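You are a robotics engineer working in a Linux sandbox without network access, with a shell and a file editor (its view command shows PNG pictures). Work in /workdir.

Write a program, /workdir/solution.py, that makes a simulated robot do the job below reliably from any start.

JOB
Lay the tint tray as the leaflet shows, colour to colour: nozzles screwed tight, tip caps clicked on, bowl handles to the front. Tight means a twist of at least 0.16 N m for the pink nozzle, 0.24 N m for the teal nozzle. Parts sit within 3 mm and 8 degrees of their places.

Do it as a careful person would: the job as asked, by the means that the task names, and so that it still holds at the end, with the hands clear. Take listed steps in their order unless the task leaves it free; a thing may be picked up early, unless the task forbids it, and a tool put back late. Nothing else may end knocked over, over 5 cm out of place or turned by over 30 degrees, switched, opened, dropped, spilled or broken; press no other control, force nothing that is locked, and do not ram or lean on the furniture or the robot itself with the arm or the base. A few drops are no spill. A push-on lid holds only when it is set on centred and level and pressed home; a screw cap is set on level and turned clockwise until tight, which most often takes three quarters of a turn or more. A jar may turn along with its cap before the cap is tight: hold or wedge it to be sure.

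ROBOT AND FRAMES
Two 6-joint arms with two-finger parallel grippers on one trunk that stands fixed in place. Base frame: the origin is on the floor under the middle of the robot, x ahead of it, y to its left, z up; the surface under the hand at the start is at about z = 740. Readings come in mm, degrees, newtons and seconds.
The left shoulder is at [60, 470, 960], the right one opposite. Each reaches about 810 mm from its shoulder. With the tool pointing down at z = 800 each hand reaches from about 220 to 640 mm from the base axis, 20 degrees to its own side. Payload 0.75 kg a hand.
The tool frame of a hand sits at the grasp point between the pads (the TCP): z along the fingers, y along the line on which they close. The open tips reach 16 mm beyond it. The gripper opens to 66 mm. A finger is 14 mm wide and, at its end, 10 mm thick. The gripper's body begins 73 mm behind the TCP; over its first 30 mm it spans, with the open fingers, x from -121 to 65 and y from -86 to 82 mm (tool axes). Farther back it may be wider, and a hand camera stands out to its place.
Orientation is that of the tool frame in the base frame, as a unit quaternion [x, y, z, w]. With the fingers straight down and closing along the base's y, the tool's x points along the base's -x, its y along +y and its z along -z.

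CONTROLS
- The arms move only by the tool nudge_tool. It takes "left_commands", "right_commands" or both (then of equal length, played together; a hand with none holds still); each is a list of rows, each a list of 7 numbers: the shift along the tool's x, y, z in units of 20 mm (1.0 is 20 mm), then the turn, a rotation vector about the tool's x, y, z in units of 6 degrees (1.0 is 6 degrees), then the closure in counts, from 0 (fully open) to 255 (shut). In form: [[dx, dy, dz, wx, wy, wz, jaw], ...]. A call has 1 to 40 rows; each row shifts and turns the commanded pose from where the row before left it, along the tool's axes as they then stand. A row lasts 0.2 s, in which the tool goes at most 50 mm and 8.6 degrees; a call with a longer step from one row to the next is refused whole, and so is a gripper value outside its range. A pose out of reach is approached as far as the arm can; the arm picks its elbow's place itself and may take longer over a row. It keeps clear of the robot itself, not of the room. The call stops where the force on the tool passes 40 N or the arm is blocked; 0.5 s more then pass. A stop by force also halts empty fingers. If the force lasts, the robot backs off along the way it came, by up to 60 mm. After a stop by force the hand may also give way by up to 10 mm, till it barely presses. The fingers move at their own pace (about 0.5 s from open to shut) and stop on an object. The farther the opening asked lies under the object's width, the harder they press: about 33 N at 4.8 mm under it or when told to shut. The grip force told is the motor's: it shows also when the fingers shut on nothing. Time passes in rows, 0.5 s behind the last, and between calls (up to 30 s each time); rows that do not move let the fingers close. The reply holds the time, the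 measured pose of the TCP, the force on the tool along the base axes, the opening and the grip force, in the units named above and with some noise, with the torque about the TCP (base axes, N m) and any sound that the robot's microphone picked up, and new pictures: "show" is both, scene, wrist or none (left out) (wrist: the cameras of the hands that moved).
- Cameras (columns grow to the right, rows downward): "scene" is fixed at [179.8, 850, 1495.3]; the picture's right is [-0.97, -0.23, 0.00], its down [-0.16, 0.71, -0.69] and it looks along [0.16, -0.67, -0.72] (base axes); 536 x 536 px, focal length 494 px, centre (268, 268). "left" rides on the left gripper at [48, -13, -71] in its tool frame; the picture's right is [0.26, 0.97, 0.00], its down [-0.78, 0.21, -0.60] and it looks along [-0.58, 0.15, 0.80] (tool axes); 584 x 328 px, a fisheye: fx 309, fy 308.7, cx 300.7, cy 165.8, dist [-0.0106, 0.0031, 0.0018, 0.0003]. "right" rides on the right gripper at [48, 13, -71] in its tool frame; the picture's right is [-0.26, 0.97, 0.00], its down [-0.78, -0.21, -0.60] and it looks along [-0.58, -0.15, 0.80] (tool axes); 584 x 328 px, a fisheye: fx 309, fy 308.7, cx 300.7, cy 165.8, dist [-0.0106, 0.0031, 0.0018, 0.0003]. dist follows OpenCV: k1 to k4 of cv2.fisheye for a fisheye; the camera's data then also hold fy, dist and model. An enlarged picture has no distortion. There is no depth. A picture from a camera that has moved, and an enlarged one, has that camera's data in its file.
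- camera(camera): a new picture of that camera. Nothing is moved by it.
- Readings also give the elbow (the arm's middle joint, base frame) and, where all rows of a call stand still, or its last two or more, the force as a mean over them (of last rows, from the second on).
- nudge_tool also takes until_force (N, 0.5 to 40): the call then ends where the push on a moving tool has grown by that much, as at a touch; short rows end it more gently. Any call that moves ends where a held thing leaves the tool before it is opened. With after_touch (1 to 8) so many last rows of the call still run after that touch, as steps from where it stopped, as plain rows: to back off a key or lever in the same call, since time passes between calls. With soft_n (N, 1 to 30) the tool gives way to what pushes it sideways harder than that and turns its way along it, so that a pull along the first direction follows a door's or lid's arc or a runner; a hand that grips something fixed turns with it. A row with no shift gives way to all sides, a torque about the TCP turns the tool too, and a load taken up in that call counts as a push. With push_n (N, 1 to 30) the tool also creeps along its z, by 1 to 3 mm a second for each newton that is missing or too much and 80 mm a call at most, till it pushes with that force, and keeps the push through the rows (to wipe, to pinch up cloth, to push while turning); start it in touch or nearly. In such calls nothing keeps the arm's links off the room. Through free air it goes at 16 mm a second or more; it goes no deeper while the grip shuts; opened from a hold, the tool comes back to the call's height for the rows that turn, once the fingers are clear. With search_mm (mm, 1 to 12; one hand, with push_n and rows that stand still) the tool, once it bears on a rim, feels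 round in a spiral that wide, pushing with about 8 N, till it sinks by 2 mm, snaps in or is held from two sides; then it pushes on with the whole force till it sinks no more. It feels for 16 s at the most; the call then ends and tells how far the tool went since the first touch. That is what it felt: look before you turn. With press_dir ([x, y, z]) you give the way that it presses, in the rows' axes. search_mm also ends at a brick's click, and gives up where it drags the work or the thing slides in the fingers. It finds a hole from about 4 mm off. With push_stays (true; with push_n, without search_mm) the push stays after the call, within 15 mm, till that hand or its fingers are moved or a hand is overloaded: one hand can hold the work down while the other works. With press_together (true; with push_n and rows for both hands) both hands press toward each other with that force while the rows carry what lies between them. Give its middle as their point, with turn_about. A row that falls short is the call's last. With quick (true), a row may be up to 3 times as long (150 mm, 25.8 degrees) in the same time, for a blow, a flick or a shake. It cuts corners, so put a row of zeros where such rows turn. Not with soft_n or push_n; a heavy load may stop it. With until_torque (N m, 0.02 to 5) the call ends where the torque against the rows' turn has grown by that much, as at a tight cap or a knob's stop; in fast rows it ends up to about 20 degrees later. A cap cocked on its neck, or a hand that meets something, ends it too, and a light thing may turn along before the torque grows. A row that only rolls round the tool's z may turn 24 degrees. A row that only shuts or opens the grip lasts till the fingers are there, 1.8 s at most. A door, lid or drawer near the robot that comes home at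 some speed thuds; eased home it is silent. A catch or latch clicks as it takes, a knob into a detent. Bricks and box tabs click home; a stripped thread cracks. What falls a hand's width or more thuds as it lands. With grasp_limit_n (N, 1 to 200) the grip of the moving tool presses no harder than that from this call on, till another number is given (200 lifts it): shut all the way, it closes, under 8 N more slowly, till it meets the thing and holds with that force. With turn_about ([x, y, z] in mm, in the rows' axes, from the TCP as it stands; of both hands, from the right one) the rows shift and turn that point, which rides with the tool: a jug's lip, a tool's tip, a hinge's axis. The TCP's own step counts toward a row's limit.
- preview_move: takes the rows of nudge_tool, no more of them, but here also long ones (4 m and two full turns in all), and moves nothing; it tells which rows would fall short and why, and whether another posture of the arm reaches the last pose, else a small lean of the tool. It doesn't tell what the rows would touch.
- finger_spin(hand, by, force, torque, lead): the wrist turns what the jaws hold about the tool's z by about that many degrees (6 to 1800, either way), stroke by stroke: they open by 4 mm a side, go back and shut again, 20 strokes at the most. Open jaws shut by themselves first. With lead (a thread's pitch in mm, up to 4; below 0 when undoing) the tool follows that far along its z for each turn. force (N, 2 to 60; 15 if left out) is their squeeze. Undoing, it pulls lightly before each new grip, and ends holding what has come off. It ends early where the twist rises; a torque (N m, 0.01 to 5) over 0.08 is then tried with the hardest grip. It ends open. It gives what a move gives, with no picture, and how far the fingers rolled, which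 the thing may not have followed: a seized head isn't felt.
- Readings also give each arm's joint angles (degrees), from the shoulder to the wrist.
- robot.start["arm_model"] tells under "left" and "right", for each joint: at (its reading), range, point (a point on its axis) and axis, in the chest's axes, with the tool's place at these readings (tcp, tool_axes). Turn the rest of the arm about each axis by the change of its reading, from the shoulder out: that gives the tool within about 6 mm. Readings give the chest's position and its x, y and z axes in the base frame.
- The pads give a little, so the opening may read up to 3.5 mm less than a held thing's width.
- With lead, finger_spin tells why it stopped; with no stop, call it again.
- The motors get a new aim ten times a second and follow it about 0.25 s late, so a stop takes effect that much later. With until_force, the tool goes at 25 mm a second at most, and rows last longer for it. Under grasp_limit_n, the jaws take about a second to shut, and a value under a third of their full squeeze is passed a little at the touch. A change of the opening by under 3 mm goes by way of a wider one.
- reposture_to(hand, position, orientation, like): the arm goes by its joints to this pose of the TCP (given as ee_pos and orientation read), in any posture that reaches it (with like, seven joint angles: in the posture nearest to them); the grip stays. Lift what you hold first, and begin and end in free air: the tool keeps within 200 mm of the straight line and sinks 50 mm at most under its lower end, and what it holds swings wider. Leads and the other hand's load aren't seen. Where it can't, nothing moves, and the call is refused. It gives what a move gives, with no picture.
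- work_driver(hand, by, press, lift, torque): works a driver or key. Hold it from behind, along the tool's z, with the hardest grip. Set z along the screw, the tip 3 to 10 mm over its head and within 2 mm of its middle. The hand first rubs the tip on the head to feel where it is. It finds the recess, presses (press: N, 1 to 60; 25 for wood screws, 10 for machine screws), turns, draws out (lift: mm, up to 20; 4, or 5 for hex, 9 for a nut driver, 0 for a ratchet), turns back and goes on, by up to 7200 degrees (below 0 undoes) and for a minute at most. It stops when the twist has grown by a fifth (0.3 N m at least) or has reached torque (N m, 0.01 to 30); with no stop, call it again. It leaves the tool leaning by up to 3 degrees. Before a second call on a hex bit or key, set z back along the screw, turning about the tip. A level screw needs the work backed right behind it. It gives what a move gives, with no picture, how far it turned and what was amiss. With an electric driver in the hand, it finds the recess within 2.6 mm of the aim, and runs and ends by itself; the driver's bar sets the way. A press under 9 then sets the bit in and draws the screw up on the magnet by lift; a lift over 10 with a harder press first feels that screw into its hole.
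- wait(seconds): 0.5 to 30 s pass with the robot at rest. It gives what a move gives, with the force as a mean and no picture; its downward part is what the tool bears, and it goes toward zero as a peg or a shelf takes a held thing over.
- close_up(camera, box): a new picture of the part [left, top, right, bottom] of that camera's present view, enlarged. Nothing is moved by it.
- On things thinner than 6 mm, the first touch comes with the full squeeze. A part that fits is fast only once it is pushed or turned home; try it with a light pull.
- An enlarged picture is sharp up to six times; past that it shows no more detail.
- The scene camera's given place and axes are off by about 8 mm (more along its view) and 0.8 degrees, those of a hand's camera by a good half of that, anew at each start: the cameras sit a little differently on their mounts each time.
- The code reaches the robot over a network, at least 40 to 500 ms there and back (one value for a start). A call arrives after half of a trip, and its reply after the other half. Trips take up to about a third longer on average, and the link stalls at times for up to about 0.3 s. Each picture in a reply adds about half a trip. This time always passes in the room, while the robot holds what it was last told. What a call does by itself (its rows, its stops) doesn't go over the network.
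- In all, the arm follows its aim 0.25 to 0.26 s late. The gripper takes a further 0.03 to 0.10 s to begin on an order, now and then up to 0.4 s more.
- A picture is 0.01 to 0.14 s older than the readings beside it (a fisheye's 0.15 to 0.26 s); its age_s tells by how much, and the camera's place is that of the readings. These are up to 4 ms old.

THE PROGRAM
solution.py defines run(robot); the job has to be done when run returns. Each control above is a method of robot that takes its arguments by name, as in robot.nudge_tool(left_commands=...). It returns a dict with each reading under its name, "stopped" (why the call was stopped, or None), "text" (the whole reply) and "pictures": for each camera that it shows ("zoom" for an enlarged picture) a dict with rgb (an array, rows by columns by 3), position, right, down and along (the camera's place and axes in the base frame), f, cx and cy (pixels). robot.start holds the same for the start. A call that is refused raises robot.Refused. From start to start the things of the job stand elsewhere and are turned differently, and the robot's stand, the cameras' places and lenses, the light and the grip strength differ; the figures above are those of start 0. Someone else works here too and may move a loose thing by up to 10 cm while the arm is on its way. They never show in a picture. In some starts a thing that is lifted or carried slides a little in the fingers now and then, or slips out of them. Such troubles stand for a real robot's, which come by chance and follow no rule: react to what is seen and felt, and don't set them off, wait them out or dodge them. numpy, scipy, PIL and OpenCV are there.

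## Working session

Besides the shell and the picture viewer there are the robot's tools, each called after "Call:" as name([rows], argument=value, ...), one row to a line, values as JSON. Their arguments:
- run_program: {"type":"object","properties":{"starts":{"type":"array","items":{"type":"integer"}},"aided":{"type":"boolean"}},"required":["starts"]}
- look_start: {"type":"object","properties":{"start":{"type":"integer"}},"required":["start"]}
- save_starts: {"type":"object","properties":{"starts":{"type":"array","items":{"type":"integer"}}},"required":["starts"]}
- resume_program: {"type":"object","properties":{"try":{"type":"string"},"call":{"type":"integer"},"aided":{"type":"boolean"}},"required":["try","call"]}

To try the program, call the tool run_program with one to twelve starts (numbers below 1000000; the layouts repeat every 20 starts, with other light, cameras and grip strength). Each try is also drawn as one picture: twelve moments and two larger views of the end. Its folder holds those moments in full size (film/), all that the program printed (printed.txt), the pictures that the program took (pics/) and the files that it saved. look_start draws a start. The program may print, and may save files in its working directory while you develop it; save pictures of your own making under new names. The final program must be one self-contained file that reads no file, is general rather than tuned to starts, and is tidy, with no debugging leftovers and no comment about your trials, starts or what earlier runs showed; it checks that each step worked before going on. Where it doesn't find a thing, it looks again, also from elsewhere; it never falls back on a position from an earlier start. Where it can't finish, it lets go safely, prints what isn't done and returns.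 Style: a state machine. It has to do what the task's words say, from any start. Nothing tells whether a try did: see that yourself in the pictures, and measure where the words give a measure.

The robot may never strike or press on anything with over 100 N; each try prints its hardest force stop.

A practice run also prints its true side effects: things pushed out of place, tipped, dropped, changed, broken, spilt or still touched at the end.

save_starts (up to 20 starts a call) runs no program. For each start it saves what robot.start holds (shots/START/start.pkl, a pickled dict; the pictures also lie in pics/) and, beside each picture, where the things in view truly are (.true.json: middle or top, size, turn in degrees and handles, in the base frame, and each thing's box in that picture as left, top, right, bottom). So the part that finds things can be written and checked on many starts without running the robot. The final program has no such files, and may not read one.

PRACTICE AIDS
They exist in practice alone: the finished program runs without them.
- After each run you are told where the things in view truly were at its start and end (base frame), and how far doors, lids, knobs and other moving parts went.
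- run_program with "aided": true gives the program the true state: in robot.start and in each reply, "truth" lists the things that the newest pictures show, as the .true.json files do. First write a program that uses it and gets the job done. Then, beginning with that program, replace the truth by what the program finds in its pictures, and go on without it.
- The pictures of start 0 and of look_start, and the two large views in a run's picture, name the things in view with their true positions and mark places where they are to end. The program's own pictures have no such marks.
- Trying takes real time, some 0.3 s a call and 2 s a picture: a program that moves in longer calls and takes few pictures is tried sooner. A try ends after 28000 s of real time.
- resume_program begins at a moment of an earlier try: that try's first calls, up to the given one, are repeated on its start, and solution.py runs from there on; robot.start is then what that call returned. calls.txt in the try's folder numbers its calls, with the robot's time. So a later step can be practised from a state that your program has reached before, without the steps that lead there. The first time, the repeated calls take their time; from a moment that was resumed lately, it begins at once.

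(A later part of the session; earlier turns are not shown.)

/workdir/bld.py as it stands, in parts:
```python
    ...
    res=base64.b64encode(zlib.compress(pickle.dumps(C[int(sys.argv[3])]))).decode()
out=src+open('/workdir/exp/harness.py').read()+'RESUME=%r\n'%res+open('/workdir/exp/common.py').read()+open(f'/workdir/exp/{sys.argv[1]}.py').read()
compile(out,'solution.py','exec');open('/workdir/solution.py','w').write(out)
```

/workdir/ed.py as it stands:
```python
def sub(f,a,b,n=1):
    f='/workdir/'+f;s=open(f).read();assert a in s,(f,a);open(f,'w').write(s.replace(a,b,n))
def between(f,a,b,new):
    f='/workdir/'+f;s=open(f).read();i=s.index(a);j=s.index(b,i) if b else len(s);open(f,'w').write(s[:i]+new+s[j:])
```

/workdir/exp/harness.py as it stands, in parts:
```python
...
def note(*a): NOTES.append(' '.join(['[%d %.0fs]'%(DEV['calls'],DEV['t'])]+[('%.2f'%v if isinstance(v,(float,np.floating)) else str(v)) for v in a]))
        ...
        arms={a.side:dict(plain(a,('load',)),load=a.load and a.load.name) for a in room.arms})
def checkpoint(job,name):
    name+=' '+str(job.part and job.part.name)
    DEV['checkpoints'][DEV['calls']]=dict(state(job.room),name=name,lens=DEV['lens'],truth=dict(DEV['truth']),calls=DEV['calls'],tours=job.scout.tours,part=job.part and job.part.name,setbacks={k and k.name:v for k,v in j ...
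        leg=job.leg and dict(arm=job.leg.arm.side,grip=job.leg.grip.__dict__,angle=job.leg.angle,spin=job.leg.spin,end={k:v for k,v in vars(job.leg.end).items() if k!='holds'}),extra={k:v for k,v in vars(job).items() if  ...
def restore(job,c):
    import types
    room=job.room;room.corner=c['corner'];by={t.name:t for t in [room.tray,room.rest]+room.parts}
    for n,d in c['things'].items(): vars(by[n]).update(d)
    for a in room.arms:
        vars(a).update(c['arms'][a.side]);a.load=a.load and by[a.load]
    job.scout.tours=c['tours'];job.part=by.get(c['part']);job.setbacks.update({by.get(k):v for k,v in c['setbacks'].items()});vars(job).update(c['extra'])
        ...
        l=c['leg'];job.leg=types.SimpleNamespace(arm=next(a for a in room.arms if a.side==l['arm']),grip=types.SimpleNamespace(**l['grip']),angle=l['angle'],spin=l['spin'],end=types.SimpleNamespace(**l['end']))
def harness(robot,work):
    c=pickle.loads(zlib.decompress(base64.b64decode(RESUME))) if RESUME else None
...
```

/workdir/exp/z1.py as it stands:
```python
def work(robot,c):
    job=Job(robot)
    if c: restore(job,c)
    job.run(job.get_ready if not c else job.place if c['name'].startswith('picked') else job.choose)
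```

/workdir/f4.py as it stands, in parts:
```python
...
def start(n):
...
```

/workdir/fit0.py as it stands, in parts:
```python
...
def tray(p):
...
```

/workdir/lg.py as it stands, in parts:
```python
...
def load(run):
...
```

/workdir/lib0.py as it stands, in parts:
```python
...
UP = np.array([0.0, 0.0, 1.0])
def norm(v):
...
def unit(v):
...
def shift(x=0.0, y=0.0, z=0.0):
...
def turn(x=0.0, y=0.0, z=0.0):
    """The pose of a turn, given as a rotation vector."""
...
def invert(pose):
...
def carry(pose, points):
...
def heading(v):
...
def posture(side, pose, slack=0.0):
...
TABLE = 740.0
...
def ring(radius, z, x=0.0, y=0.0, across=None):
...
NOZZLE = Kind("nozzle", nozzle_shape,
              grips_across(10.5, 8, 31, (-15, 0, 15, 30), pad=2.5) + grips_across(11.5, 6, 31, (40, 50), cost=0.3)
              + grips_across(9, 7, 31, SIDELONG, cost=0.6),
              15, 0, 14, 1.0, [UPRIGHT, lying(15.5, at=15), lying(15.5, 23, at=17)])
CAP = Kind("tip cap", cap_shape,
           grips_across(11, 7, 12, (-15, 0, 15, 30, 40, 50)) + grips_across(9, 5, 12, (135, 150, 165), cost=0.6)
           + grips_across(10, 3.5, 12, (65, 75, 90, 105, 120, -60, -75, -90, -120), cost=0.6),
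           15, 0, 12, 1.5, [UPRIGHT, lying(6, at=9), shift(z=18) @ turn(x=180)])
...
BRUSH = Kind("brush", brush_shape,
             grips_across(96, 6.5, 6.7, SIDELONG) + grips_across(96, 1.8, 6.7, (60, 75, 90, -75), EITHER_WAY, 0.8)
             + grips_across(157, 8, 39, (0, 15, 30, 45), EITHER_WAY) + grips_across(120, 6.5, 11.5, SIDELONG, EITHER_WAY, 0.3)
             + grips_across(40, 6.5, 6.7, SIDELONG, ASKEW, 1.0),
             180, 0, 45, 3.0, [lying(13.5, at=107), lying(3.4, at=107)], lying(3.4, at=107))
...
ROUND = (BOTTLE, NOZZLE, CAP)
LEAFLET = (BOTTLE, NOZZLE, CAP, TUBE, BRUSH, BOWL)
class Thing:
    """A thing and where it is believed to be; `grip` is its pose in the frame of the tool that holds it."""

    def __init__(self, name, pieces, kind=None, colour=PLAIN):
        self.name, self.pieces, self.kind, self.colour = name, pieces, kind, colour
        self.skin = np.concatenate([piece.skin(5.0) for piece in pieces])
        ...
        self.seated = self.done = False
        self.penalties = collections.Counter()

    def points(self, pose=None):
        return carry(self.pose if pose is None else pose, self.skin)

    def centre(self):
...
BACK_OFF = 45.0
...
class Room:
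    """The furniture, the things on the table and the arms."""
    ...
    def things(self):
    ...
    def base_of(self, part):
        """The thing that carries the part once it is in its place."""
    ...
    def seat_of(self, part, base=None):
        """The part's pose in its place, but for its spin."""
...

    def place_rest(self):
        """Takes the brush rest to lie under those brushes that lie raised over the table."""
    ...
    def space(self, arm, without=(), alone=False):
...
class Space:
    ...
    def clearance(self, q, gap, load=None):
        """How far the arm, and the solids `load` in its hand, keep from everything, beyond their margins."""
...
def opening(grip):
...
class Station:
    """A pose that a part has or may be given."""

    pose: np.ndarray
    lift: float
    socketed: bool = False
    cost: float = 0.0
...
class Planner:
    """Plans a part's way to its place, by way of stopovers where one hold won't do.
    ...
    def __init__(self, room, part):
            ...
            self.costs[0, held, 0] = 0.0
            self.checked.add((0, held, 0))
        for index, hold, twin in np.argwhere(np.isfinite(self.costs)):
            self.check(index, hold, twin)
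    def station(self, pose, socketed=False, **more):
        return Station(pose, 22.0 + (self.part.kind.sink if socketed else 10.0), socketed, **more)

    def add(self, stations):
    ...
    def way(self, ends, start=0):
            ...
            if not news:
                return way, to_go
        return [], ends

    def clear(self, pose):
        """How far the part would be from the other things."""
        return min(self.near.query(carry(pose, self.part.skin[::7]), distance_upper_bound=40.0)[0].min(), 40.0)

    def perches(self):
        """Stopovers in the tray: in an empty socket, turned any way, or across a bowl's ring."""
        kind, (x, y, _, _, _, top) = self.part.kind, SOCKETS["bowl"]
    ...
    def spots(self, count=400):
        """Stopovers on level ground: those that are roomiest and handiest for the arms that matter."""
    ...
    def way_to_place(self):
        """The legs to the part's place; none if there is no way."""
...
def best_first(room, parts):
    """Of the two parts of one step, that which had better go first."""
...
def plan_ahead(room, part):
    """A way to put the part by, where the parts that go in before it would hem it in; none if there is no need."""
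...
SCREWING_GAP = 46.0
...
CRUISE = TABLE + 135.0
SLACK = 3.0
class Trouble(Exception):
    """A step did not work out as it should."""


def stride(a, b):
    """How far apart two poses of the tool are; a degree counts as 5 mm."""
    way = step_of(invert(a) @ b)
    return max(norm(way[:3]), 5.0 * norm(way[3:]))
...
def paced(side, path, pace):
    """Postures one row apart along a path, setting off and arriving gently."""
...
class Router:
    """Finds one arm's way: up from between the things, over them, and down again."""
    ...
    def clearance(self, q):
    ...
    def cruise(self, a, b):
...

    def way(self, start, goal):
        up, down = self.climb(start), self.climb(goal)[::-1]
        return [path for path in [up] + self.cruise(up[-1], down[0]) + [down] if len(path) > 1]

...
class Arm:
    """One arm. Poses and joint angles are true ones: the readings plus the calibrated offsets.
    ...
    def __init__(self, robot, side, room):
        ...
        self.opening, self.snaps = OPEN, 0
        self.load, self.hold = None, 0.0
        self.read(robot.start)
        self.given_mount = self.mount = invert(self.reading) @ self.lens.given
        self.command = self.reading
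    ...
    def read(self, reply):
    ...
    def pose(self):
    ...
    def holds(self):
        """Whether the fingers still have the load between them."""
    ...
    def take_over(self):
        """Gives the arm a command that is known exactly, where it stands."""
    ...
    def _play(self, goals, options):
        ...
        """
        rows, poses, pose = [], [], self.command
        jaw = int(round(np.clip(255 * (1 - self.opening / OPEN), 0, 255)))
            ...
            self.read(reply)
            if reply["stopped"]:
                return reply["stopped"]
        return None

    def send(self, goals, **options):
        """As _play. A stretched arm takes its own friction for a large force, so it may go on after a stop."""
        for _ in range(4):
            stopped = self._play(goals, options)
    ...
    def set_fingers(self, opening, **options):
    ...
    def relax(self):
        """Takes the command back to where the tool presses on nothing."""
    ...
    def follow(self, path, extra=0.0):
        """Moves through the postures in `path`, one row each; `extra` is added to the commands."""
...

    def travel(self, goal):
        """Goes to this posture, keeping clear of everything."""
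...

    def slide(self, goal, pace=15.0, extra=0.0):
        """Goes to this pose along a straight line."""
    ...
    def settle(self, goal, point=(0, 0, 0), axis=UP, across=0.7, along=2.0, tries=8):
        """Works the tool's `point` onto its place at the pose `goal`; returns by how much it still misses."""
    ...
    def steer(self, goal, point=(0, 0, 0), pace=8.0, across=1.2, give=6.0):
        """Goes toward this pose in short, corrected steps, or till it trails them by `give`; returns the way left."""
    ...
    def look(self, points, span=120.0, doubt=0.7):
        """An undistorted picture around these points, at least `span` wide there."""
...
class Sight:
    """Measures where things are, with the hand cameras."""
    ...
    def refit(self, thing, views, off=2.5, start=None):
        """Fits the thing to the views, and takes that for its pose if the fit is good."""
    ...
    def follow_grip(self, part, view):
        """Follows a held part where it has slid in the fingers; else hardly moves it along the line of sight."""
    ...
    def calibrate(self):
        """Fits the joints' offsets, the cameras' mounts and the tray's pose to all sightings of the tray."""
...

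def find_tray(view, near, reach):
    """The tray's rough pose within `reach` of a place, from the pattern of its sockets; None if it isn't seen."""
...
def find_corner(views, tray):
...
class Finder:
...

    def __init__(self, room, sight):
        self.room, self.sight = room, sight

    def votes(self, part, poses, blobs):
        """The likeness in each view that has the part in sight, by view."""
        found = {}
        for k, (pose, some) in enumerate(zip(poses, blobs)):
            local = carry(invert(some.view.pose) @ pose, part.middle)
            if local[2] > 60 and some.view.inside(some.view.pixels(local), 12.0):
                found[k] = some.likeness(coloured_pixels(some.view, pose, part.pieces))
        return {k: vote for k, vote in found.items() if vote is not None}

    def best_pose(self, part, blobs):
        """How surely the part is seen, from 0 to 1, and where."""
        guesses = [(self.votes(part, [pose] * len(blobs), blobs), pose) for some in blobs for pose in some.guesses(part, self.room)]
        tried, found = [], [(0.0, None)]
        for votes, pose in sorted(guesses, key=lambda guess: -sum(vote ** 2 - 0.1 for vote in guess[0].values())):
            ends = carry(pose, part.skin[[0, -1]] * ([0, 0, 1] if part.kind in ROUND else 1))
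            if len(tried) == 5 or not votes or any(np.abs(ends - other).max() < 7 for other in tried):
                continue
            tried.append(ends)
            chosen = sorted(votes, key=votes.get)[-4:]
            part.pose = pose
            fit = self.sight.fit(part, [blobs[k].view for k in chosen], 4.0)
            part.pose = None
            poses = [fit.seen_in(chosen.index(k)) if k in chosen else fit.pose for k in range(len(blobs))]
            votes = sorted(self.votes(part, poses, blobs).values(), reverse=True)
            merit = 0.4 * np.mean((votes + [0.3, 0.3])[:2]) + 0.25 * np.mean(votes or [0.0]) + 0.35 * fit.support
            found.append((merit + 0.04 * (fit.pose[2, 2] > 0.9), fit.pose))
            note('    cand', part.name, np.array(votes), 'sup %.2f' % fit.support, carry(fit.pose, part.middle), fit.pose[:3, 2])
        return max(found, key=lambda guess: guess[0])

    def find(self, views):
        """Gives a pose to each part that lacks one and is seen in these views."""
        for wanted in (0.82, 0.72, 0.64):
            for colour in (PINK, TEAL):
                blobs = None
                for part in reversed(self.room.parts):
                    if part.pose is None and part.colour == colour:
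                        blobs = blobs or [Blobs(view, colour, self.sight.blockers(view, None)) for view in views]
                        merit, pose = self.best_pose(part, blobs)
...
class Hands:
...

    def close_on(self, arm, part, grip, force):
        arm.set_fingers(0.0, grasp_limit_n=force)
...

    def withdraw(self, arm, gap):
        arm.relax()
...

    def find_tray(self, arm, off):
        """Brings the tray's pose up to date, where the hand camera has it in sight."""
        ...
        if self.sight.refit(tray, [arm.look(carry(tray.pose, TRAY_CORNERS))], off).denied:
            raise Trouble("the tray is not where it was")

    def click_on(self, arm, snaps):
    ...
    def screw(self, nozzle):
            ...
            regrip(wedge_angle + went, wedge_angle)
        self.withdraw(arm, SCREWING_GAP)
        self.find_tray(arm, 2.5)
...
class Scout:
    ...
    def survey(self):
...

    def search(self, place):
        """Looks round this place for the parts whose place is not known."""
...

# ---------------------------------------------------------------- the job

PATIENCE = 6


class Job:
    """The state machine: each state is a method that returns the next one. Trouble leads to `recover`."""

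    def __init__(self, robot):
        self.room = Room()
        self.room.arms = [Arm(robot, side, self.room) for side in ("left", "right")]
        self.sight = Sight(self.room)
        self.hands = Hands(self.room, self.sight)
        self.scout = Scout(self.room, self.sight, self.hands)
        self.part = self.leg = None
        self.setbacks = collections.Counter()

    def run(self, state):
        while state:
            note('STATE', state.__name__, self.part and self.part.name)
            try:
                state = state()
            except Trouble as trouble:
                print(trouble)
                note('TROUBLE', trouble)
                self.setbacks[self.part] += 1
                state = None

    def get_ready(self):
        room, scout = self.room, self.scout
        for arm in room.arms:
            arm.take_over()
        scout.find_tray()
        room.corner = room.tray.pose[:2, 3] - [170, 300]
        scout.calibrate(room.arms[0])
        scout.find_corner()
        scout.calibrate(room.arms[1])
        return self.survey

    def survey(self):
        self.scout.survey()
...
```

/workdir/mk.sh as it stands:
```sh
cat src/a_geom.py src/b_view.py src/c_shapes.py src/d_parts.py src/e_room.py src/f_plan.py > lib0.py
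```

```bash
cd /workdir && cat > e1.py <<'EOF'
from ed import *
# --- arm
sub('src/g_arm.py','''        return [path for path in [up] + self.cruise(up[-1], down[0]) + [down] if len(path) > 1]''','''        return [up] + self.cruise(up[-1], down[0]), [down]''')
sub('src/g_arm.py','''    def way(self, start, goal):
''','''    def way(self, start, goal):
        """The paths up and over, and the path down."""
''')
between('src/g_arm.py','    def travel(self, goal):','    def slide(','''    def travel(self, goal, watch=None):
        """Goes to this posture, keeping clear of everything; `watch` is called before the way down."""
        over, down = Router(self.room, self).way(self.q, goal)
        for paths, then in ((over, watch), (down, None)) if watch else ((over + down, None),):
            rows = [q for path in paths if len(path) > 1 for q in paced(self.side, path, 38.0)]
            if rows:
                self.follow(rows)
            if then:
                then()

''')
sub('src/g_arm.py','''            if reply["stopped"]:
                return reply["stopped"]
        return None
''','''            if reply["stopped"]:
                return reply["stopped"]
            fell_short |= "out of reach" in reply["text"]
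        if fell_short:
            self.take_over()
        return None
''')
sub('src/g_arm.py','rows, poses, pose = [], [], self.command','rows, poses, pose, fell_short = [], [], self.command, False')
sub('src/g_arm.py','''        self.load, self.hold = None, 0.0
''','''        self.load, self.hold = None, 0.0
        self.leaving_gap = None
''')
sub('src/g_arm.py','''    """A step did not work out as it should."""
''','''    """A step did not work out as it should."""


class Moved(Trouble):
    """A thing is not where it was seen last."""
''')
# --- planner
sub('src/f_plan.py','''    """A pose that a part has or may be given."""

    pose: np.ndarray
    lift: float
''','''    """A pose that a part has or may be given; `local` is that pose on its `base`."""

    pose: np.ndarray
    base: Thing
    local: np.ndarray
    lift: float
''')
sub('src/f_plan.py','''        return Station(pose, 22.0 + (self.part.kind.sink if socketed else 10.0), socketed, **more)''','''        base = self.room.base_of(self.part) if socketed else self.room.tray
        return Station(pose, base, invert(base.pose) @ pose, 22.0 + (self.part.kind.sink if socketed else 10.0), socketed, **more)''')
sub('src/f_plan.py','''            self.checked.add((0, held, 0))
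''','''            self.costs[1, held] += 2.5 * part.balks
            self.checked.add((0, held, 0))
''')
sub('src/f_plan.py','''        return way


@contextlib''','''        return way

    def way_down(self):
        """The leg to any stopover."""
        self.add(self.spots(100))
        return self.way(np.r_[np.inf, np.zeros(len(self.stations) - 1)])[0]


@contextlib''')
sub('src/d_parts.py','''        self.penalties = collections.Counter()
''','''        self.penalties = collections.Counter()
        self.balks = 0
''')
sub('src/d_parts.py','''    """A thing and where it is believed to be; `grip` is its pose in the frame of the tool that holds it."""''','''    """A thing and where it is believed to be; `grip` is its pose in the frame of the tool that holds it.

    `penalties` count against the grips that have failed on it, `balks` against the one it is held in.
    """''')
# --- room
sub('src/e_room.py','''    def place_rest(self):''','''    def forget(self, thing):
        """Drops what is known of a part's place, and of those on it."""
        for part in self.parts:
            if part.seated and self.base_of(part) is thing:
                self.forget(part)
        thing.pose = thing.grip = None
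        thing.seated = thing.done = False

    def spin_error(self, part):
        """By how much a seated part is turned from how it should stand."""
        spin, period = heading((invert(self.tray.pose) @ part.pose)[:3, 0]) - part.kind.spin, part.kind.period
        return 0.0 if part.kind in ROUND else (spin + period / 2) % period - period / 2

    def place_rest(self):''')
# --- finder
sub('src/i_find.py','''    def find(self, views):
        """Gives a pose to each part that lacks one and is seen in these views."""
''','''    def find_seated(self, part, views):
        """Gives the part its pose if it is seen in its place, turned any way."""
        fits, part.seated = [], True
        for spin in range(0, part.kind.period, 15):
            for height in (0, 5) if part.kind in (NOZZLE, CAP) else (0,):
                part.pose = self.room.seat_of(part) @ shift(z=height) @ turn(z=spin)
                fits.append(self.sight.fit(part, views, 1.5))
        best = max(fits, key=lambda fit: fit.count)
        note('  seated?', part.name, best.count, best.support)
        part.seated = best.count >= 25 and best.support > 0.7
        part.pose = best.pose if part.seated else None

    def find(self, views):
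        """Gives a pose to each part that lacks one and is seen in these views."""
''')
# --- skills
between('src/j_skills.py','    def __init__(self, room, sight):','    def close_on(','''    def __init__(self, room, sight):
        self.room, self.sight = room, sight
        self.wary = True

    def park(self, arm):
        if np.abs(arm.q - arm.home).max() > 6:
            arm.travel(arm.home)

    def go(self, arm, pose, watch=None):
        q = posture(arm.side, pose, SLACK)
        if q is None:
            raise Trouble("the %s arm can't reach there" % arm.side)
        for other in self.room.arms:
            if other is not arm:
                self.park(other)
        arm.travel(q, watch)

    def go_down(self, arm, pose):
        """Goes to a pose among the things, after a look at those round it."""
        def watch():
            view = arm.look(np.r_[pose[:2, 3], TABLE + 30] + ring(200, 0))
            if arm.load:
                self.check_grip(arm, view)
            for thing in self.room.things() if self.wary else ():
                loose = thing.grip is None and not thing.seated and thing is not self.room.rest
                if loose and norm(thing.centre() - pose[:3, 3]) < 260 and self.sight.refit(thing, [view], 3.0).denied:
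                    raise Moved("the %s is not where it was" % thing.name, thing)

        self.go(arm, pose, watch)

    def reach_for(self, arm, part, tool, gap):
        """Brings the open fingers round the part, to the pose that `tool` gives for where the part is seen."""
        planned = part.centre()

        def aim_anew(off):
            if not self.sight.refit(part, [arm.look(part.points())], off).good or norm(part.centre() - planned) > 12:
                raise Moved("the %s is not where it was" % part.name, part)

        arm.opening = gap
        self.go_down(arm, tool() @ shift(z=-BACK_OFF))
        aim_anew(3.0)
        arm.leaving_gap = gap
        arm.steer(tool() @ shift(z=-8), pace=14, across=2.0)
        aim_anew(1.5)
        arm.steer(tool())
        note('miss', arm.settle(tool(), along=1.2), DEV.pop('it', 0))

''')
between('src/j_skills.py','    def withdraw(self','    def find_tray(','''    def withdraw(self, arm):
        """Lets go and backs off along the fingers."""
        arm.relax()
        arm.set_fingers(arm.leaving_gap)
        if arm.load:
            arm.load.grip = None
        arm.load = arm.leaving_gap = None
        arm.steer(arm.pose @ shift(z=-BACK_OFF), pace=16, across=2.5)

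    def pick(self, part, leg):
        arm, grip = leg.arm, leg.grip

        def tool():
            return part.pose @ turn(z=leg.angle) @ grip.pose

        self.reach_for(arm, part, tool, opening(grip))
        self.close_on(arm, part, grip, 25.0)
        part.grip = invert(arm.pose) @ part.pose
        part.grip[1, 3] -= (invert(arm.pose) @ tool())[1, 3]
        arm.load, arm.hold, part.seated, part.balks = part, arm.gap, False, 0
        arm.steer(shift(z=leg.start.lift) @ arm.pose, pace=16, across=2.0)
        self.check_grip(arm, arm.look(part.points()))

    def check_grip(self, arm, view):
        if not arm.holds():
            raise Trouble("the %s has slipped out of the fingers" % arm.load.name)
        self.sight.follow_grip(arm.load, view)

    def place(self, part, leg):
        """Carries the held part to the leg's end, sets it down there and lets go."""
        arm, kind, base = leg.arm, part.kind, leg.end.base
        place = leg.end.local @ turn(z=leg.spin)
        sink, aside, snaps = kind.sink if leg.end.socketed else 0.0, np.zeros(3), arm.snaps

        def tool(height):
            return shift(*aside) @ base.pose @ shift(z=height) @ place @ invert(part.grip)

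        def make_sure():
            q = posture(arm.side, tool(0.0), SLACK)
            if q is None or self.room.space(arm, [base] * (base.kind is not None)).clearance(q, arm.gap) < -2.0:
                raise Trouble("the %s sits askew in the fingers" % part.name)

        def hover(height, off):
            view = arm.look(np.r_[part.points(), part.points(base.pose @ place)], 110.0)
            self.check_grip(arm, view)
            if off > 1 or base is self.room.tray:
                self.find_tray(arm, off)
            self.sight.refit(base, [view], 0.5)
            make_sure()
            arm.steer(tool(height), part.grip[:3, 3], pace=12)
            note('miss', arm.settle(tool(height), part.grip[:3, 3], across=off / 2), DEV.pop('it', 0))

        make_sure()
        self.go_down(arm, tool(leg.end.lift))
        hover(sink + 10.0, 2.5)
        ray = unit((part.pose[:3, 3] - (arm.pose @ arm.mount)[:3, 3]) * [1, 1, 0])
        for ahead, left in HOPS:
            aside = (ray * (ahead + 0.4 * (kind is NOZZLE)) + np.cross(UP, ray) * left) * kind.play
            hover(sink + 4.0, 1.0)
            height = self.lower(arm, tool, sink)
            note('HOP', ahead, left, 'height', height)
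            if height < max(sink - 5.0, 4.0):
                break
            arm.relax()
            arm.slide(tool(sink + 7.0))
        else:
            raise Trouble("the %s does not go into its place" % part.name)
        if kind is CAP and sink:
            self.click_on(arm, snaps)
        self.withdraw(arm)
        part.pose, part.seated = base.pose @ shift(z=height * (kind is NOZZLE)) @ place, leg.end.socketed
        self.find_tray(arm, 1.5)
        if not self.sight.refit(part, [arm.look(part.points())], 1.0).good:
            raise Moved("the %s is not seen where it was put" % part.name, part)

    def lift_out(self, arm):
        """Lifts the held part straight up, out of whatever it may be in."""
        arm.relax()
        rise = min(arm.load.kind.sink + 12.0, CRUISE - arm.load.points()[:, 2].min())
        if rise > 0:
            arm.steer(shift(z=rise) @ arm.pose, pace=12, across=2.0)

''')
sub('src/j_skills.py','raise Trouble("the tray is not where it was")','raise Moved("the tray is not where it was", tray)')
sub('src/j_skills.py','self.withdraw(arm, SCREWING_GAP)','self.withdraw(arm)')
sub('src/g_arm.py','''    """A thing is not where it was seen last."""
''','''    """A thing is not where it was seen last."""

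    def __init__(self, text, thing):
        super().__init__(text)
        self.thing = thing
''')
# --- scout
between('src/k_scout.py','    def search(self, place):',None,'''    def look_again(self, place):
        """Looks round this place: follows the things that have moved a little and searches for those that are gone."""
        room, sight = self.room, self.sight
        views = self.views_of(np.r_[place[:2], TABLE + 15], 180.0, 3)
        if sight.refit(room.tray, views, 3.0).denied:
            self.find_tray()
            sight.refit(room.tray, self.views_of(room.tray.centre(), 180.0, 2), 6.0)
        for part in room.parts:
            if part.pose is not None and part.grip is None:
                fit = sight.refit(part, views, 3.0)
                if fit.denied or fit.expected.sum() >= 16 and fit.support < 0.55 and not part.seated:
                    room.forget(part)
        self.finder.find(views)
        for part in room.parts:
            if part.pose is None and room.base_of(part).pose is not None:
                self.finder.find_seated(part, views)
''')
open('/workdir/src/l_job.py','w').write('''# ---------------------------------------------------------------- the job

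PATIENCE = 12
SPIN_LIMIT = 5.5


class Job:
    """The state machine: each state is a method that returns the next one. Trouble leads to `recover`."""

    def __init__(self, robot):
        self.robot, self.room = robot, Room()
        self.room.arms = [Arm(robot, side, self.room) for side in ("left", "right")]
        self.sight = Sight(self.room)
        self.hands = Hands(self.room, self.sight)
        self.scout = Scout(self.room, self.sight, self.hands)
        self.part = self.leg = self.trouble_spot = None
        self.ready = self.reviewed = False
        self.unweighed = [part for part in self.room.parts if part.kind is BRUSH]
        self.tries, self.troubles = collections.Counter(), collections.Counter()

    def run(self, state):
        while state:
            note('STATE', state.__name__, self.part and self.part.name)
            try:
                state = state()
            except (Trouble, self.robot.Refused) as trouble:
                note('TROUBLE', trouble)
                print("Trouble:", trouble)
                self.blame(trouble, state)
                state = self.recover if sum(self.troubles.values()) < 2 * PATIENCE else self.finish

    def blame(self, trouble, state):
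        """Notes where the trouble was, and holds it against the grip that led to it."""
        self.troubles[self.part] += 1
        thing = trouble.thing if isinstance(trouble, Moved) else self.part
        if thing is not None and thing.pose is not None:
            self.trouble_spot = thing.centre()
        if state in (self.pick, self.place) and not (isinstance(trouble, Moved) and self.troubles[self.part] < 2):
            self.part.penalties[self.leg.arm, self.leg.grip] += 1.0
            self.part.balks += state == self.place

    def get_ready(self):
        room, scout = self.room, self.scout
        for arm in room.arms:
            arm.take_over()
            arm.sightings.clear()
        scout.find_tray()
        room.corner = room.tray.pose[:2, 3] - [170, 300]
        scout.calibrate(room.arms[0])
        scout.find_corner()
        scout.calibrate(room.arms[1])
        scout.survey()
        self.ready = True
        return self.choose

    def choose(self):
        """Takes up the first part of the leaflet that is not done."""
        room = self.room
        checkpoint(self, 'choose')
        room.place_rest()
        open_parts = [part for part in room.parts if not part.done and self.tries[part] < PATIENCE]
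        self.hands.wary = self.troubles[self.part] < 3
        for arm in room.arms:
            if arm.load:
                self.part = arm.load
                return self.plan
        for part in open_parts:
            if part.pose is None:
                self.part = part
                return self.search
        if self.unweighed:
            self.part = self.unweighed[0]
            return self.plan
        for kind in LEAFLET:
            parts = [part for part in open_parts if part.kind is kind and (room.base_of(part).done or room.base_of(part) is room.tray)]
            if parts:
                self.part = self.part if self.part in parts else best_first(room, parts)
                return self.screw if kind is NOZZLE and self.part.seated else self.plan
        return self.finish if self.reviewed else self.review

    def search(self):
        self.tries[self.part] += 3
        self.scout.survey()
        if self.part.pose is None:
            self.scout.look_again(self.room.tray.centre())
        return self.choose

    def plan(self):
        """Settles on the next carrying of the part."""
        room, part = self.room, self.part
        way, held = [], part.grip is not None
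        if part in self.unweighed:
            way = plan_ahead(room, part) if part.pose is not None and self.tries[part] < PATIENCE / 2 else []
            if not way and not held:
                self.unweighed.remove(part)
                return self.choose
        elif self.tries[part] < PATIENCE:
            way = Planner(room, part).way_to_place()
        if held and not way:
            way = Planner(room, part).way_down()
        self.tries[part] += 1 if way else PATIENCE / 2
        note('PLAN', part.name, [(l.arm.side, (part.kind.grips + [l.grip]).index(l.grip), l.angle, round(float(l.cost), 1), 'F' if l.end.final else carry(l.end.local, part.middle).round()) for l in way])
        if not way:
            raise Trouble("there is no way to carry the %s" % part.name)
        self.leg = way[0]
        return self.place if held else self.pick

    def pick(self):
        self.hands.pick(self.part, self.leg)
        return self.place

    def place(self):
        self.hands.place(self.part, self.leg)
        self.part.done = self.leg.end.final and self.part.kind is not NOZZLE and abs(self.room.spin_error(self.part)) < SPIN_LIMIT
        note('placed', self.part.name, self.part.done, self.room.spin_error(self.part))
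        return self.choose

    def screw(self):
        self.tries[self.part] += 2
        self.hands.screw(self.part)
        self.part.done = True
        return self.choose

    def recover(self):
        """Gets the hands out of what went wrong, and looks at the place anew."""
        room = self.room
        for arm in room.arms:
            if arm.holds():
                self.hands.lift_out(arm)
            elif arm.leaving_gap is not None:
                if arm.load:
                    room.forget(arm.load)
                self.hands.withdraw(arm)
        if not self.ready:
            return self.get_ready
        if self.trouble_spot is not None:
            spot, self.trouble_spot = self.trouble_spot, None
            self.scout.look_again(spot)
        self.judge([self.part])
        return self.choose

    def judge(self, parts):
        """Tells by their poses whether these parts are in their places; nozzles and caps have to be felt as well."""
        for part in parts:
            if part is not None and part.seated and part.kind not in (NOZZLE, CAP):
                there = norm(part.pose[:3, 3] - self.room.seat_of(part)[:3, 3]) < 6.0
                part.done = there and abs(self.room.spin_error(part)) < SPIN_LIMIT

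    def review(self):
        """Looks at the whole tray once more."""
        before = [part.done for part in self.room.parts]
        self.scout.look_again(self.room.tray.centre())
        self.judge(self.room.parts)
        note('review', [(part.name, round(self.room.spin_error(part), 1)) for part in self.room.parts if part.seated and part.kind not in ROUND])
        self.reviewed = before == [part.done for part in self.room.parts]
        return self.choose

    def finish(self):
        for arm in self.room.arms:
            for action in (self.hands.give_up, self.hands.park):
                with contextlib.suppress(Trouble, self.robot.Refused):
                    action(arm)
        left = [part.name for part in self.room.parts if not part.done]
        print("Not done: " + ", ".join(left) if left else "The tray is laid.")


def run(robot):
    job = Job(robot)
    job.run(job.get_ready)
''')
sub('src/j_skills.py','''    def find_tray(self, arm, off):''','''    def give_up(self, arm):
        """Lets go of whatever the hand has, once that bears on something."""
        if arm.holds():
            arm.steer(shift(z=TABLE - arm.load.points()[:, 2].min()) @ arm.pose, pace=5.0, give=4.0)
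        if arm.leaving_gap is not None:
            self.withdraw(arm)

    def find_tray(self, arm, off):''')
# --- harness
between('exp/harness.py','def checkpoint(job,name):','def harness(','''def checkpoint(job,name):
    name+=' '+str(job.part and job.part.name)
    DEV['checkpoints'][DEV['calls']]=dict(state(job.room),name=name,lens=DEV['lens'],truth=dict(DEV['truth']),calls=DEV['calls'],tours=job.scout.tours,part=job.part and job.part.name,unweighed=[p.name for p in job.unweighed])
def restore(job,c):
    room=job.room;room.corner=c['corner'];by={t.name:t for t in [room.tray,room.rest]+room.parts}
    for n,d in c['things'].items(): vars(by[n]).update(d)
    for a in room.arms:
        vars(a).update(c['arms'][a.side]);a.load=a.load and by[a.load]
    job.scout.tours=c['tours'];job.part=by.get(c['part']);job.ready=True;job.unweighed=[by[n] for n in c['unweighed']]
''')
open('/workdir/exp/z1.py','w').write('''def work(robot,c):
    job=Job(robot)
    if c: restore(job,c)
    job.run(job.get_ready if not c else job.choose)
''')
EOF
python e1.py && python bld.py z1 && python -c "import ast;ast.parse(open('solution.py').read())" && python -m pyflakes lib0.py 2>/dev/null | grep -v "note\|DEV" | head
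```

```text
(no output)
```

```bash
cd /workdir && python - <<'EOF'
from ed import *
sub('src/l_job.py','''                if arm.load:
                    room.forget(arm.load)
                self.hands''','''                if arm.load:
                    room.forget(arm.load)
                    arm.load = None
                self.hands''')
EOF
python bld.py z1
```

```text
(no output)
```

Call:
run_program(starts=[0,1,5,6,8,9], aided=true)

```text
start 0: the program ran to its end; ended at 2240 s after 1262 calls; force stops 4, the hardest at 40 N; side effects: none; picture: runs/033_start0/film.png
truly, at the start (base frame, mm): tint tray middle [331.0, 198.0, 766.0], turned -86.0 degrees; pink colour bowl middle [473.0, 460.0, 766.0], turned -20.0 degrees; pink banded bottle middle [527.0, -76.0, 797.0], turned 173.0 degrees; pink tint tube middle [223.0, -71.0, 750.0], turned -3.0 degrees; pink colour brush middle [483.0, 210.0, 753.0], turned 180.0 degrees; teal colour bowl middle [285.0, 491.0, 766.0], turned 21.0 degrees; teal banded bottle middle [557.0, 1.0, 797.0], turned 98.0 degrees; teal tint tube middle [313.0, -88.0, 750.0], turned 3.0 degrees; teal colour brush middle [536.0, 179.0, 753.0], turned 180.0 degrees; pink nozzle middle [458.0, -11.0, 765.0], turned -88.0 degrees; pink tip cap middle [405.0, -39.0, 749.0], turned -85.0 degrees; teal nozzle middle [456.0, -110.0, 765.0], turned -66.0 degrees; teal tip cap middle [390.0, -134.0, 749.0], turned -130.0 degrees; brush rest middle [509.0, 194.0, 745.0], turned -91.0 degrees; tint tray leaflet middle [687.0, 320.0, 873.0], turned -89.0 degrees
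truly, at the end (base frame, mm): tint tray middle [331.0, 198.0, 766.0], turned -86.0 degrees; pink colour bowl middle [273.0, 273.0, 773.0], turned -171.0 degrees; pink banded bottle middle [391.0, 238.0, 804.0], turned -27.0 degrees; pink tint tube middle [223.0, -71.0, 750.0], turned -3.0 degrees; pink colour brush middle [379.0, 341.0, 842.0], turned -177.0 degrees; teal colour bowl middle [284.0, 115.0, 773.0], turned -177.0 degrees; teal banded bottle middle [394.0, 167.0, 804.0], turned 155.0 degrees; teal tint tube middle [403.0, 110.0, 807.0], turned -176.0 degrees; teal colour brush middle [438.0, 80.0, 760.0], turned -21.0 degrees; pink nozzle middle [391.0, 238.0, 872.0], turned -42.0 degrees; pink tip cap middle [391.0, 238.0, 895.0], turned -69.0 degrees; teal nozzle middle [394.0, 167.0, 872.0], turned -101.0 degrees; teal tip cap middle [394.0, 167.0, 895.0], turned -3.0 degrees; purple mask carton middle [380.0, 690.0, 749.0], turned -2.0 degrees; pink mailer right inner wall middle [335.0, 784.0, 741.0], turned to -0.0 degrees (shut 90.0, open 0.0); pink mailer right wall top middle [335.0, 817.0, 741.0], turned to -0.0 degrees (shut 90.0, open 0.0)
truly, parts that move: pink mailer right inner wall turns from 90 (shut) to 0 (open) degrees: -0 at the start, -0 to -0 on the way, -0 at the end; pink mailer right wall top turns from 90 (shut) to 0 (open) degrees: -0 at the start, -0 to -0 on the way, -0 at the end; pink mailer right front ear turns from 90 (shut) to 0 (open) degrees: -0 at the start, -0 to -0 on the way, -0 at the end
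Trouble: the pink brush is not seen where it was put
Trouble: there is no way to carry the pink tube
Trouble: there is no way to carry the pink tube
Trouble: the pink brush is not seen where it was put
Trouble: the tray is not where it was
Not done: pink tube, teal brush

start 1: the program ran to its end; ended at 1796 s after 1034 calls; force stops 0; side effects: none; picture: runs/033_start1/film.png
truly, at the start (base frame, mm): tint tray middle [411.0, 117.0, 766.0], turned -87.0 degrees; pink colour bowl middle [597.0, 439.0, 766.0], turned -171.0 degrees; pink banded bottle middle [676.0, -8.0, 797.0], turned -122.0 degrees; pink tint tube middle [348.0, -178.0, 750.0], turned -14.0 degrees; pink colour brush middle [562.0, 222.0, 753.0], turned -177.0 degrees; teal colour bowl middle [399.0, 409.0, 766.0], turned 85.0 degrees; teal banded bottle middle [662.0, -155.0, 797.0], turned -153.0 degrees; teal tint tube middle [427.0, -137.0, 750.0], turned 1.0 degrees; teal colour brush middle [617.0, 194.0, 753.0], turned -177.0 degrees; pink nozzle middle [575.0, -127.0, 765.0], turned -96.0 degrees; pink tip cap middle [527.0, -119.0, 749.0], turned -98.0 degrees; teal nozzle middle [550.0, -213.0, 765.0], turned -114.0 degrees; teal tip cap middle [489.0, -105.0, 749.0], turned -115.0 degrees; brush rest middle [590.0, 208.0, 745.0], turned -88.0 degrees; conditioner bottle middle [520.0, -609.0, 997.0], turned -79.0 degrees
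truly, at the end (base frame, mm): tint tray middle [411.0, 118.0, 766.0], turned -87.0 degrees; pink colour bowl middle [356.0, 195.0, 773.0], turned -177.0 degrees; pink banded bottle middle [676.0, -8.0, 797.0], turned -122.0 degrees; pink tint tube middle [472.0, 213.0, 807.0], turned 4.0 degrees; pink colour brush middle [466.0, 260.0, 842.0], turned 4.0 degrees; teal colour bowl middle [366.0, 35.0, 773.0], turned -178.0 degrees; teal banded bottle middle [475.0, 85.0, 804.0], turned -174.0 degrees; teal tint tube middle [482.0, 30.0, 807.0], turned -172.0 degrees; teal colour brush middle [482.0, -17.0, 842.0], turned -176.0 degrees; pink nozzle middle [575.0, -127.0, 765.0], turned -96.0 degrees; pink tip cap middle [527.0, -119.0, 749.0], turned -98.0 degrees; teal nozzle middle [475.0, 85.0, 872.0], turned -167.0 degrees; teal tip cap middle [475.0, 85.0, 895.0], turned -34.0 degrees; pink mailer right front ear middle [355.0, 762.0, 741.0], turned to -0.0 degrees (shut 90.0, open 0.0); pink mailer right inner wall middle [435.0, 684.0, 741.0], turned to -0.0 degrees (shut 90.0, open 0.0); pink mailer right wall top middle [435.0, 717.0, 741.0], turned to -0.0 degrees (shut 90.0, open 0.0)
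truly, parts that move: pink mailer right front ear turns from 90 (shut) to 0 (open) degrees: -0 at the start, -0 to -0 on the way, -0 at the end; pink mailer right inner wall turns from 90 (shut) to 0 (open) degrees: -0 at the start, -0 to -0 on the way, -0 at the end; pink mailer right wall top turns from 90 (shut) to 0 (open) degrees: -0 at the start, -0 to -0 on the way, -0 at the end
Trouble: there is no way to carry the pink bottle
Trouble: there is no way to carry the pink bottle
Trouble: the teal nozzle is not where it was
Not done: pink bottle, pink nozzle, pink tip cap

start 5: the program ran to its end; ended at 1480 s after 921 calls; force stops 0; side effects: none; picture: runs/033_start5/film.png
truly, at the start (base frame, mm): tint tray middle [375.0, 60.0, 766.0], turned -90.0 degrees; pink colour bowl middle [506.0, 335.0, 766.0], turned -10.0 degrees; pink banded bottle middle [555.0, -80.0, 797.0], turned 19.0 degrees; pink tint tube middle [277.0, -227.0, 750.0], turned 5.0 degrees; pink colour brush middle [531.0, 91.0, 753.0], turned -177.0 degrees; teal colour bowl middle [346.0, 353.0, 766.0], turned 96.0 degrees; teal banded bottle middle [662.0, -177.0, 797.0], turned 50.0 degrees; teal tint tube middle [371.0, -201.0, 750.0], turned 0.0 degrees; teal colour brush middle [587.0, 64.0, 753.0], turned -177.0 degrees; pink nozzle middle [533.0, -173.0, 765.0], turned -148.0 degrees; pink tip cap middle [437.0, -200.0, 749.0], turned -116.0 degrees; teal nozzle middle [481.0, -260.0, 765.0], turned -80.0 degrees; teal tip cap middle [532.0, -253.0, 749.0], turned -99.0 degrees; brush rest middle [559.0, 77.0, 745.0], turned -87.0 degrees
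truly, at the end (base frame, mm): tint tray middle [375.0, 60.0, 766.0], turned -90.0 degrees; pink colour bowl middle [323.0, 139.0, 773.0], turned 180.0 degrees; pink banded bottle middle [437.0, 96.0, 804.0], turned -34.0 degrees; pink tint tube middle [441.0, 152.0, 807.0], turned -4.0 degrees; pink colour brush middle [435.0, 197.0, 842.0], turned 5.0 degrees; teal colour bowl middle [324.0, -21.0, 773.0], turned -179.0 degrees; teal banded bottle middle [437.0, 24.0, 804.0], turned -32.0 degrees; teal tint tube middle [441.0, -32.0, 807.0], turned -176.0 degrees; teal colour brush middle [434.0, -81.0, 842.0], turned -180.0 degrees; pink nozzle middle [437.0, 96.0, 872.0], turned -176.0 degrees; pink tip cap middle [437.0, 96.0, 895.0], turned -6.0 degrees; teal nozzle middle [437.0, 24.0, 872.0], turned -152.0 degrees; teal tip cap middle [437.0, 24.0, 895.0], turned 0.0 degrees; pink mailer right front ear middle [305.0, 712.0, 741.0], turned to -0.0 degrees (shut 90.0, open 0.0); pink mailer right inner wall middle [385.0, 634.0, 741.0], turned to -0.0 degrees (shut 90.0, open 0.0); pink mailer right wall top middle [385.0, 667.0, 741.0], turned to -0.0 degrees (shut 90.0, open 0.0)
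truly, parts that move: pink mailer right front ear turns from 90 (shut) to 0 (open) degrees: -0 at the start, -0 to -0 on the way, -0 at the end; pink mailer right inner wall turns from 90 (shut) to 0 (open) degrees: -0 at the start, -0 to -0 on the way, -0 at the end; pink mailer right wall top turns from 90 (shut) to 0 (open) degrees: -0 at the start, -0 to -0 on the way, -0 at the end; pink mailer right lid wing turns from 90 (shut) to 0 (open) degrees: 0 at the start, 0 to 0 on the way, 0 at the end; pink mailer right back ear turns from 90 (shut) to 0 (open) degrees: 0 at the start, 0 to 0 on the way, 0 at the end
The tray is laid.

start 6: the program ran to its end; ended at 1765 s after 1131 calls; force stops 0; side effects: none; picture: runs/033_start6/film.png
truly, at the start (base frame, mm): tint tray middle [364.0, 52.0, 766.0], turned -89.0 degrees; pink colour bowl middle [529.0, 332.0, 766.0], turned -28.0 degrees; pink banded bottle middle [579.0, -139.0, 797.0], turned -68.0 degrees; pink tint tube middle [304.0, -238.0, 750.0], turned -9.0 degrees; pink colour brush middle [519.0, 75.0, 753.0], turned 174.0 degrees; teal colour bowl middle [340.0, 387.0, 766.0], turned -143.0 degrees; teal banded bottle middle [661.0, -148.0, 797.0], turned 94.0 degrees; teal tint tube middle [378.0, -190.0, 750.0], turned 0.0 degrees; teal colour brush middle [569.0, 40.0, 753.0], turned 174.0 degrees; pink nozzle middle [473.0, -190.0, 765.0], turned -89.0 degrees; pink tip cap middle [325.0, -141.0, 749.0], turned -84.0 degrees; teal nozzle middle [502.0, -116.0, 765.0], turned -95.0 degrees; teal tip cap middle [535.0, -205.0, 749.0], turned -120.0 degrees; brush rest middle [544.0, 57.0, 745.0], turned -96.0 degrees
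truly, at the end (base frame, mm): tint tray middle [364.0, 53.0, 766.0], turned -89.0 degrees; pink colour bowl middle [311.0, 132.0, 773.0], turned 179.0 degrees; pink banded bottle middle [425.0, 89.0, 804.0], turned -58.0 degrees; pink tint tube middle [429.0, 145.0, 807.0], turned 1.0 degrees; pink colour brush middle [425.0, 192.0, 842.0], turned 1.0 degrees; teal colour bowl middle [314.0, -29.0, 773.0], turned 180.0 degrees; teal banded bottle middle [426.0, 18.0, 804.0], turned -26.0 degrees; teal tint tube middle [431.0, -39.0, 807.0], turned -177.0 degrees; teal colour brush middle [426.0, -84.0, 842.0], turned -180.0 degrees; pink nozzle middle [425.0, 89.0, 872.0], turned -26.0 degrees; pink tip cap middle [425.0, 89.0, 895.0], turned -63.0 degrees; teal nozzle middle [426.0, 18.0, 872.0], turned 172.0 degrees; teal tip cap middle [426.0, 18.0, 895.0], turned -44.0 degrees; pink mailer right front ear middle [305.0, 712.0, 741.0], turned to -0.0 degrees (shut 90.0, open 0.0); pink mailer right inner wall middle [385.0, 634.0, 741.0], turned to -0.0 degrees (shut 90.0, open 0.0); pink mailer right wall top middle [385.0, 667.0, 741.0], turned to -0.0 degrees (shut 90.0, open 0.0)
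truly, parts that move: pink mailer right front ear turns from 90 (shut) to 0 (open) degrees: -0 at the start, -0 to -0 on the way, -0 at the end; pink mailer right inner wall turns from 90 (shut) to 0 (open) degrees: -0 at the start, -0 to -0 on the way, -0 at the end; pink mailer right wall top turns from 90 (shut) to 0 (open) degrees: -0 at the start, -0 to -0 on the way, -0 at the end
Trouble: the fingers did not close on the teal brush
Trouble: the pink brush is not seen where it was put
The tray is laid.

start 8: the program ran to its end; ended at 3029 s after 1729 calls; force stops 4, the hardest at 40 N; side effects: none; picture: runs/033_start8/film.png
truly, at the start (base frame, mm): tint tray middle [303.0, 209.0, 766.0], turned -89.0 degrees; pink colour bowl middle [482.0, 469.0, 766.0], turned -97.0 degrees; pink banded bottle middle [478.0, 56.0, 797.0], turned 21.0 degrees; pink tint tube middle [228.0, -87.0, 750.0], turned -1.0 degrees; pink colour brush middle [464.0, 246.0, 753.0], turned 173.0 degrees; teal colour bowl middle [316.0, 520.0, 766.0], turned 6.0 degrees; teal banded bottle middle [591.0, 10.0, 797.0], turned 165.0 degrees; teal tint tube middle [303.0, -59.0, 750.0], turned -6.0 degrees; teal colour brush middle [514.0, 209.0, 753.0], turned 173.0 degrees; pink nozzle middle [479.0, -22.0, 765.0], turned 173.0 degrees; pink tip cap middle [410.0, -38.0, 749.0], turned -95.0 degrees; teal nozzle middle [451.0, -114.0, 765.0], turned -69.0 degrees; teal tip cap middle [377.0, -24.0, 749.0], turned -84.0 degrees; brush rest middle [489.0, 228.0, 745.0], turned -97.0 degrees; tint tray leaflet middle [680.0, 377.0, 873.0], turned -93.0 degrees
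truly, at the end (base frame, mm): tint tray middle [308.0, 209.0, 766.0], turned -88.0 degrees; pink colour bowl middle [254.0, 287.0, 773.0], turned -173.0 degrees; pink banded bottle middle [369.0, 248.0, 804.0], turned 74.0 degrees; pink tint tube middle [371.0, 303.0, 807.0], turned 2.0 degrees; pink colour brush middle [360.0, 352.0, 842.0], turned -178.0 degrees; teal colour bowl middle [259.0, 125.0, 773.0], turned -172.0 degrees; teal banded bottle middle [372.0, 175.0, 804.0], turned 128.0 degrees; teal tint tube middle [377.0, 120.0, 807.0], turned -177.0 degrees; teal colour brush middle [371.0, 73.0, 842.0], turned -178.0 degrees; pink nozzle middle [369.0, 248.0, 872.0], turned 166.0 degrees; pink tip cap middle [369.0, 248.0, 895.0], turned -67.0 degrees; teal nozzle middle [372.0, 175.0, 872.0], turned 23.0 degrees; teal tip cap middle [372.0, 175.0, 895.0], turned -27.0 degrees; purple mask carton middle [380.0, 690.0, 749.0], turned -2.0 degrees; pink mailer right inner wall middle [335.0, 784.0, 741.0], turned to -0.0 degrees (shut 90.0, open 0.0); pink mailer right wall top middle [335.0, 817.0, 741.0], turned to -0.0 degrees (shut 90.0, open 0.0)
truly, parts that move: pink mailer right inner wall turns from 90 (shut) to 0 (open) degrees: -0 at the start, -0 to -0 on the way, -0 at the end; pink mailer right wall top turns from 90 (shut) to 0 (open) degrees: -0 at the start, -0 to -0 on the way, -0 at the end; pink mailer right lid wing turns from 90 (shut) to 0 (open) degrees: 0 at the start, 0 to 0 on the way, 0 at the end; pink mailer right front ear turns from 90 (shut) to 0 (open) degrees: -0 at the start, -0 to -0 on the way, -0 at the end
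Trouble: the teal nozzle is not where it was
Trouble: the teal tip cap is not seen where it was put
Trouble: the teal tip cap is not where it was
Trouble: the teal tip cap is not where it was
Trouble: the teal tip cap does not click on
Trouble: the left arm was stopped: stopped in row 9 (left hand): the held thing left the tool; the commanded pose is now the measured one
Trouble: the pink tube is not seen where it was put
Trouble: the teal tube is not seen where it was put
Trouble: the left arm was stopped: stopped in row 1 (left hand): the force on the tool passed its limit at 40 N (the readings are from after the stop); the commanded pose is now the measured one
Trouble: the pink brush is not seen where it was put
Trouble: the teal tip cap is not where it was
Not done: teal bottle, teal nozzle, teal tip cap

start 9: the program ran to its end; ended at 1887 s after 984 calls; force stops 0; side effects: none; picture: runs/033_start9/film.png
truly, at the start (base frame, mm): tint tray middle [334.0, 194.0, 766.0], turned -90.0 degrees; pink colour bowl middle [472.0, 478.0, 766.0], turned -7.0 degrees; pink banded bottle middle [490.0, 22.0, 797.0], turned -3.0 degrees; pink tint tube middle [232.0, -50.0, 750.0], turned 7.0 degrees; pink colour brush middle [480.0, 246.0, 753.0], turned -180.0 degrees; teal colour bowl middle [293.0, 534.0, 766.0], turned 174.0 degrees; teal banded bottle middle [376.0, -142.0, 797.0], turned -93.0 degrees; teal tint tube middle [301.0, -55.0, 750.0], turned 1.0 degrees; teal colour brush middle [534.0, 215.0, 753.0], turned -180.0 degrees; pink nozzle middle [415.0, -7.0, 765.0], turned -90.0 degrees; pink tip cap middle [371.0, -43.0, 749.0], turned -87.0 degrees; teal nozzle middle [482.0, -95.0, 765.0], turned -123.0 degrees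; teal tip cap middle [351.0, -79.0, 749.0], turned -59.0 degrees; brush rest middle [507.0, 231.0, 745.0], turned -90.0 degrees
truly, at the end (base frame, mm): tint tray middle [334.0, 193.0, 766.0], turned -90.0 degrees; pink colour bowl middle [283.0, 274.0, 773.0], turned 176.0 degrees; pink banded bottle middle [396.0, 230.0, 804.0], turned 115.0 degrees; pink tint tube middle [232.0, -50.0, 750.0], turned 7.0 degrees; pink colour brush middle [394.0, 336.0, 842.0], turned 0.0 degrees; teal colour bowl middle [284.0, 113.0, 773.0], turned -179.0 degrees; teal banded bottle middle [396.0, 158.0, 804.0], turned -67.0 degrees; teal tint tube middle [397.0, 313.0, 766.0], turned 112.0 degrees; teal colour brush middle [392.0, 52.0, 842.0], turned -179.0 degrees; pink nozzle middle [396.0, 230.0, 872.0], turned -170.0 degrees; pink tip cap middle [396.0, 230.0, 895.0], turned -53.0 degrees; teal nozzle middle [396.0, 158.0, 872.0], turned -141.0 degrees; teal tip cap middle [396.0, 158.0, 895.0], turned -38.0 degrees; purple mask carton middle [380.0, 690.0, 749.0], turned -2.0 degrees; pink mailer right inner wall middle [335.0, 784.0, 741.0], turned to -0.0 degrees (shut 90.0, open 0.0); pink mailer right wall top middle [335.0, 817.0, 741.0], turned to -0.0 degrees (shut 90.0, open 0.0)
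truly, parts that move: pink mailer right inner wall turns from 90 (shut) to 0 (open) degrees: -0 at the start, -0 to -0 on the way, -0 at the end; pink mailer right wall top turns from 90 (shut) to 0 (open) degrees: -0 at the start, -0 to -0 on the way, -0 at the end
Trouble: the pink brush is not seen where it was put
Trouble: the left arm was stopped: stopped in row 9 (left hand): the held thing left the tool; the commanded pose is now the measured one
Trouble: there is no way to carry the pink tube
Trouble: there is no way to carry the pink tube
Not done: pink tube, teal tube
```

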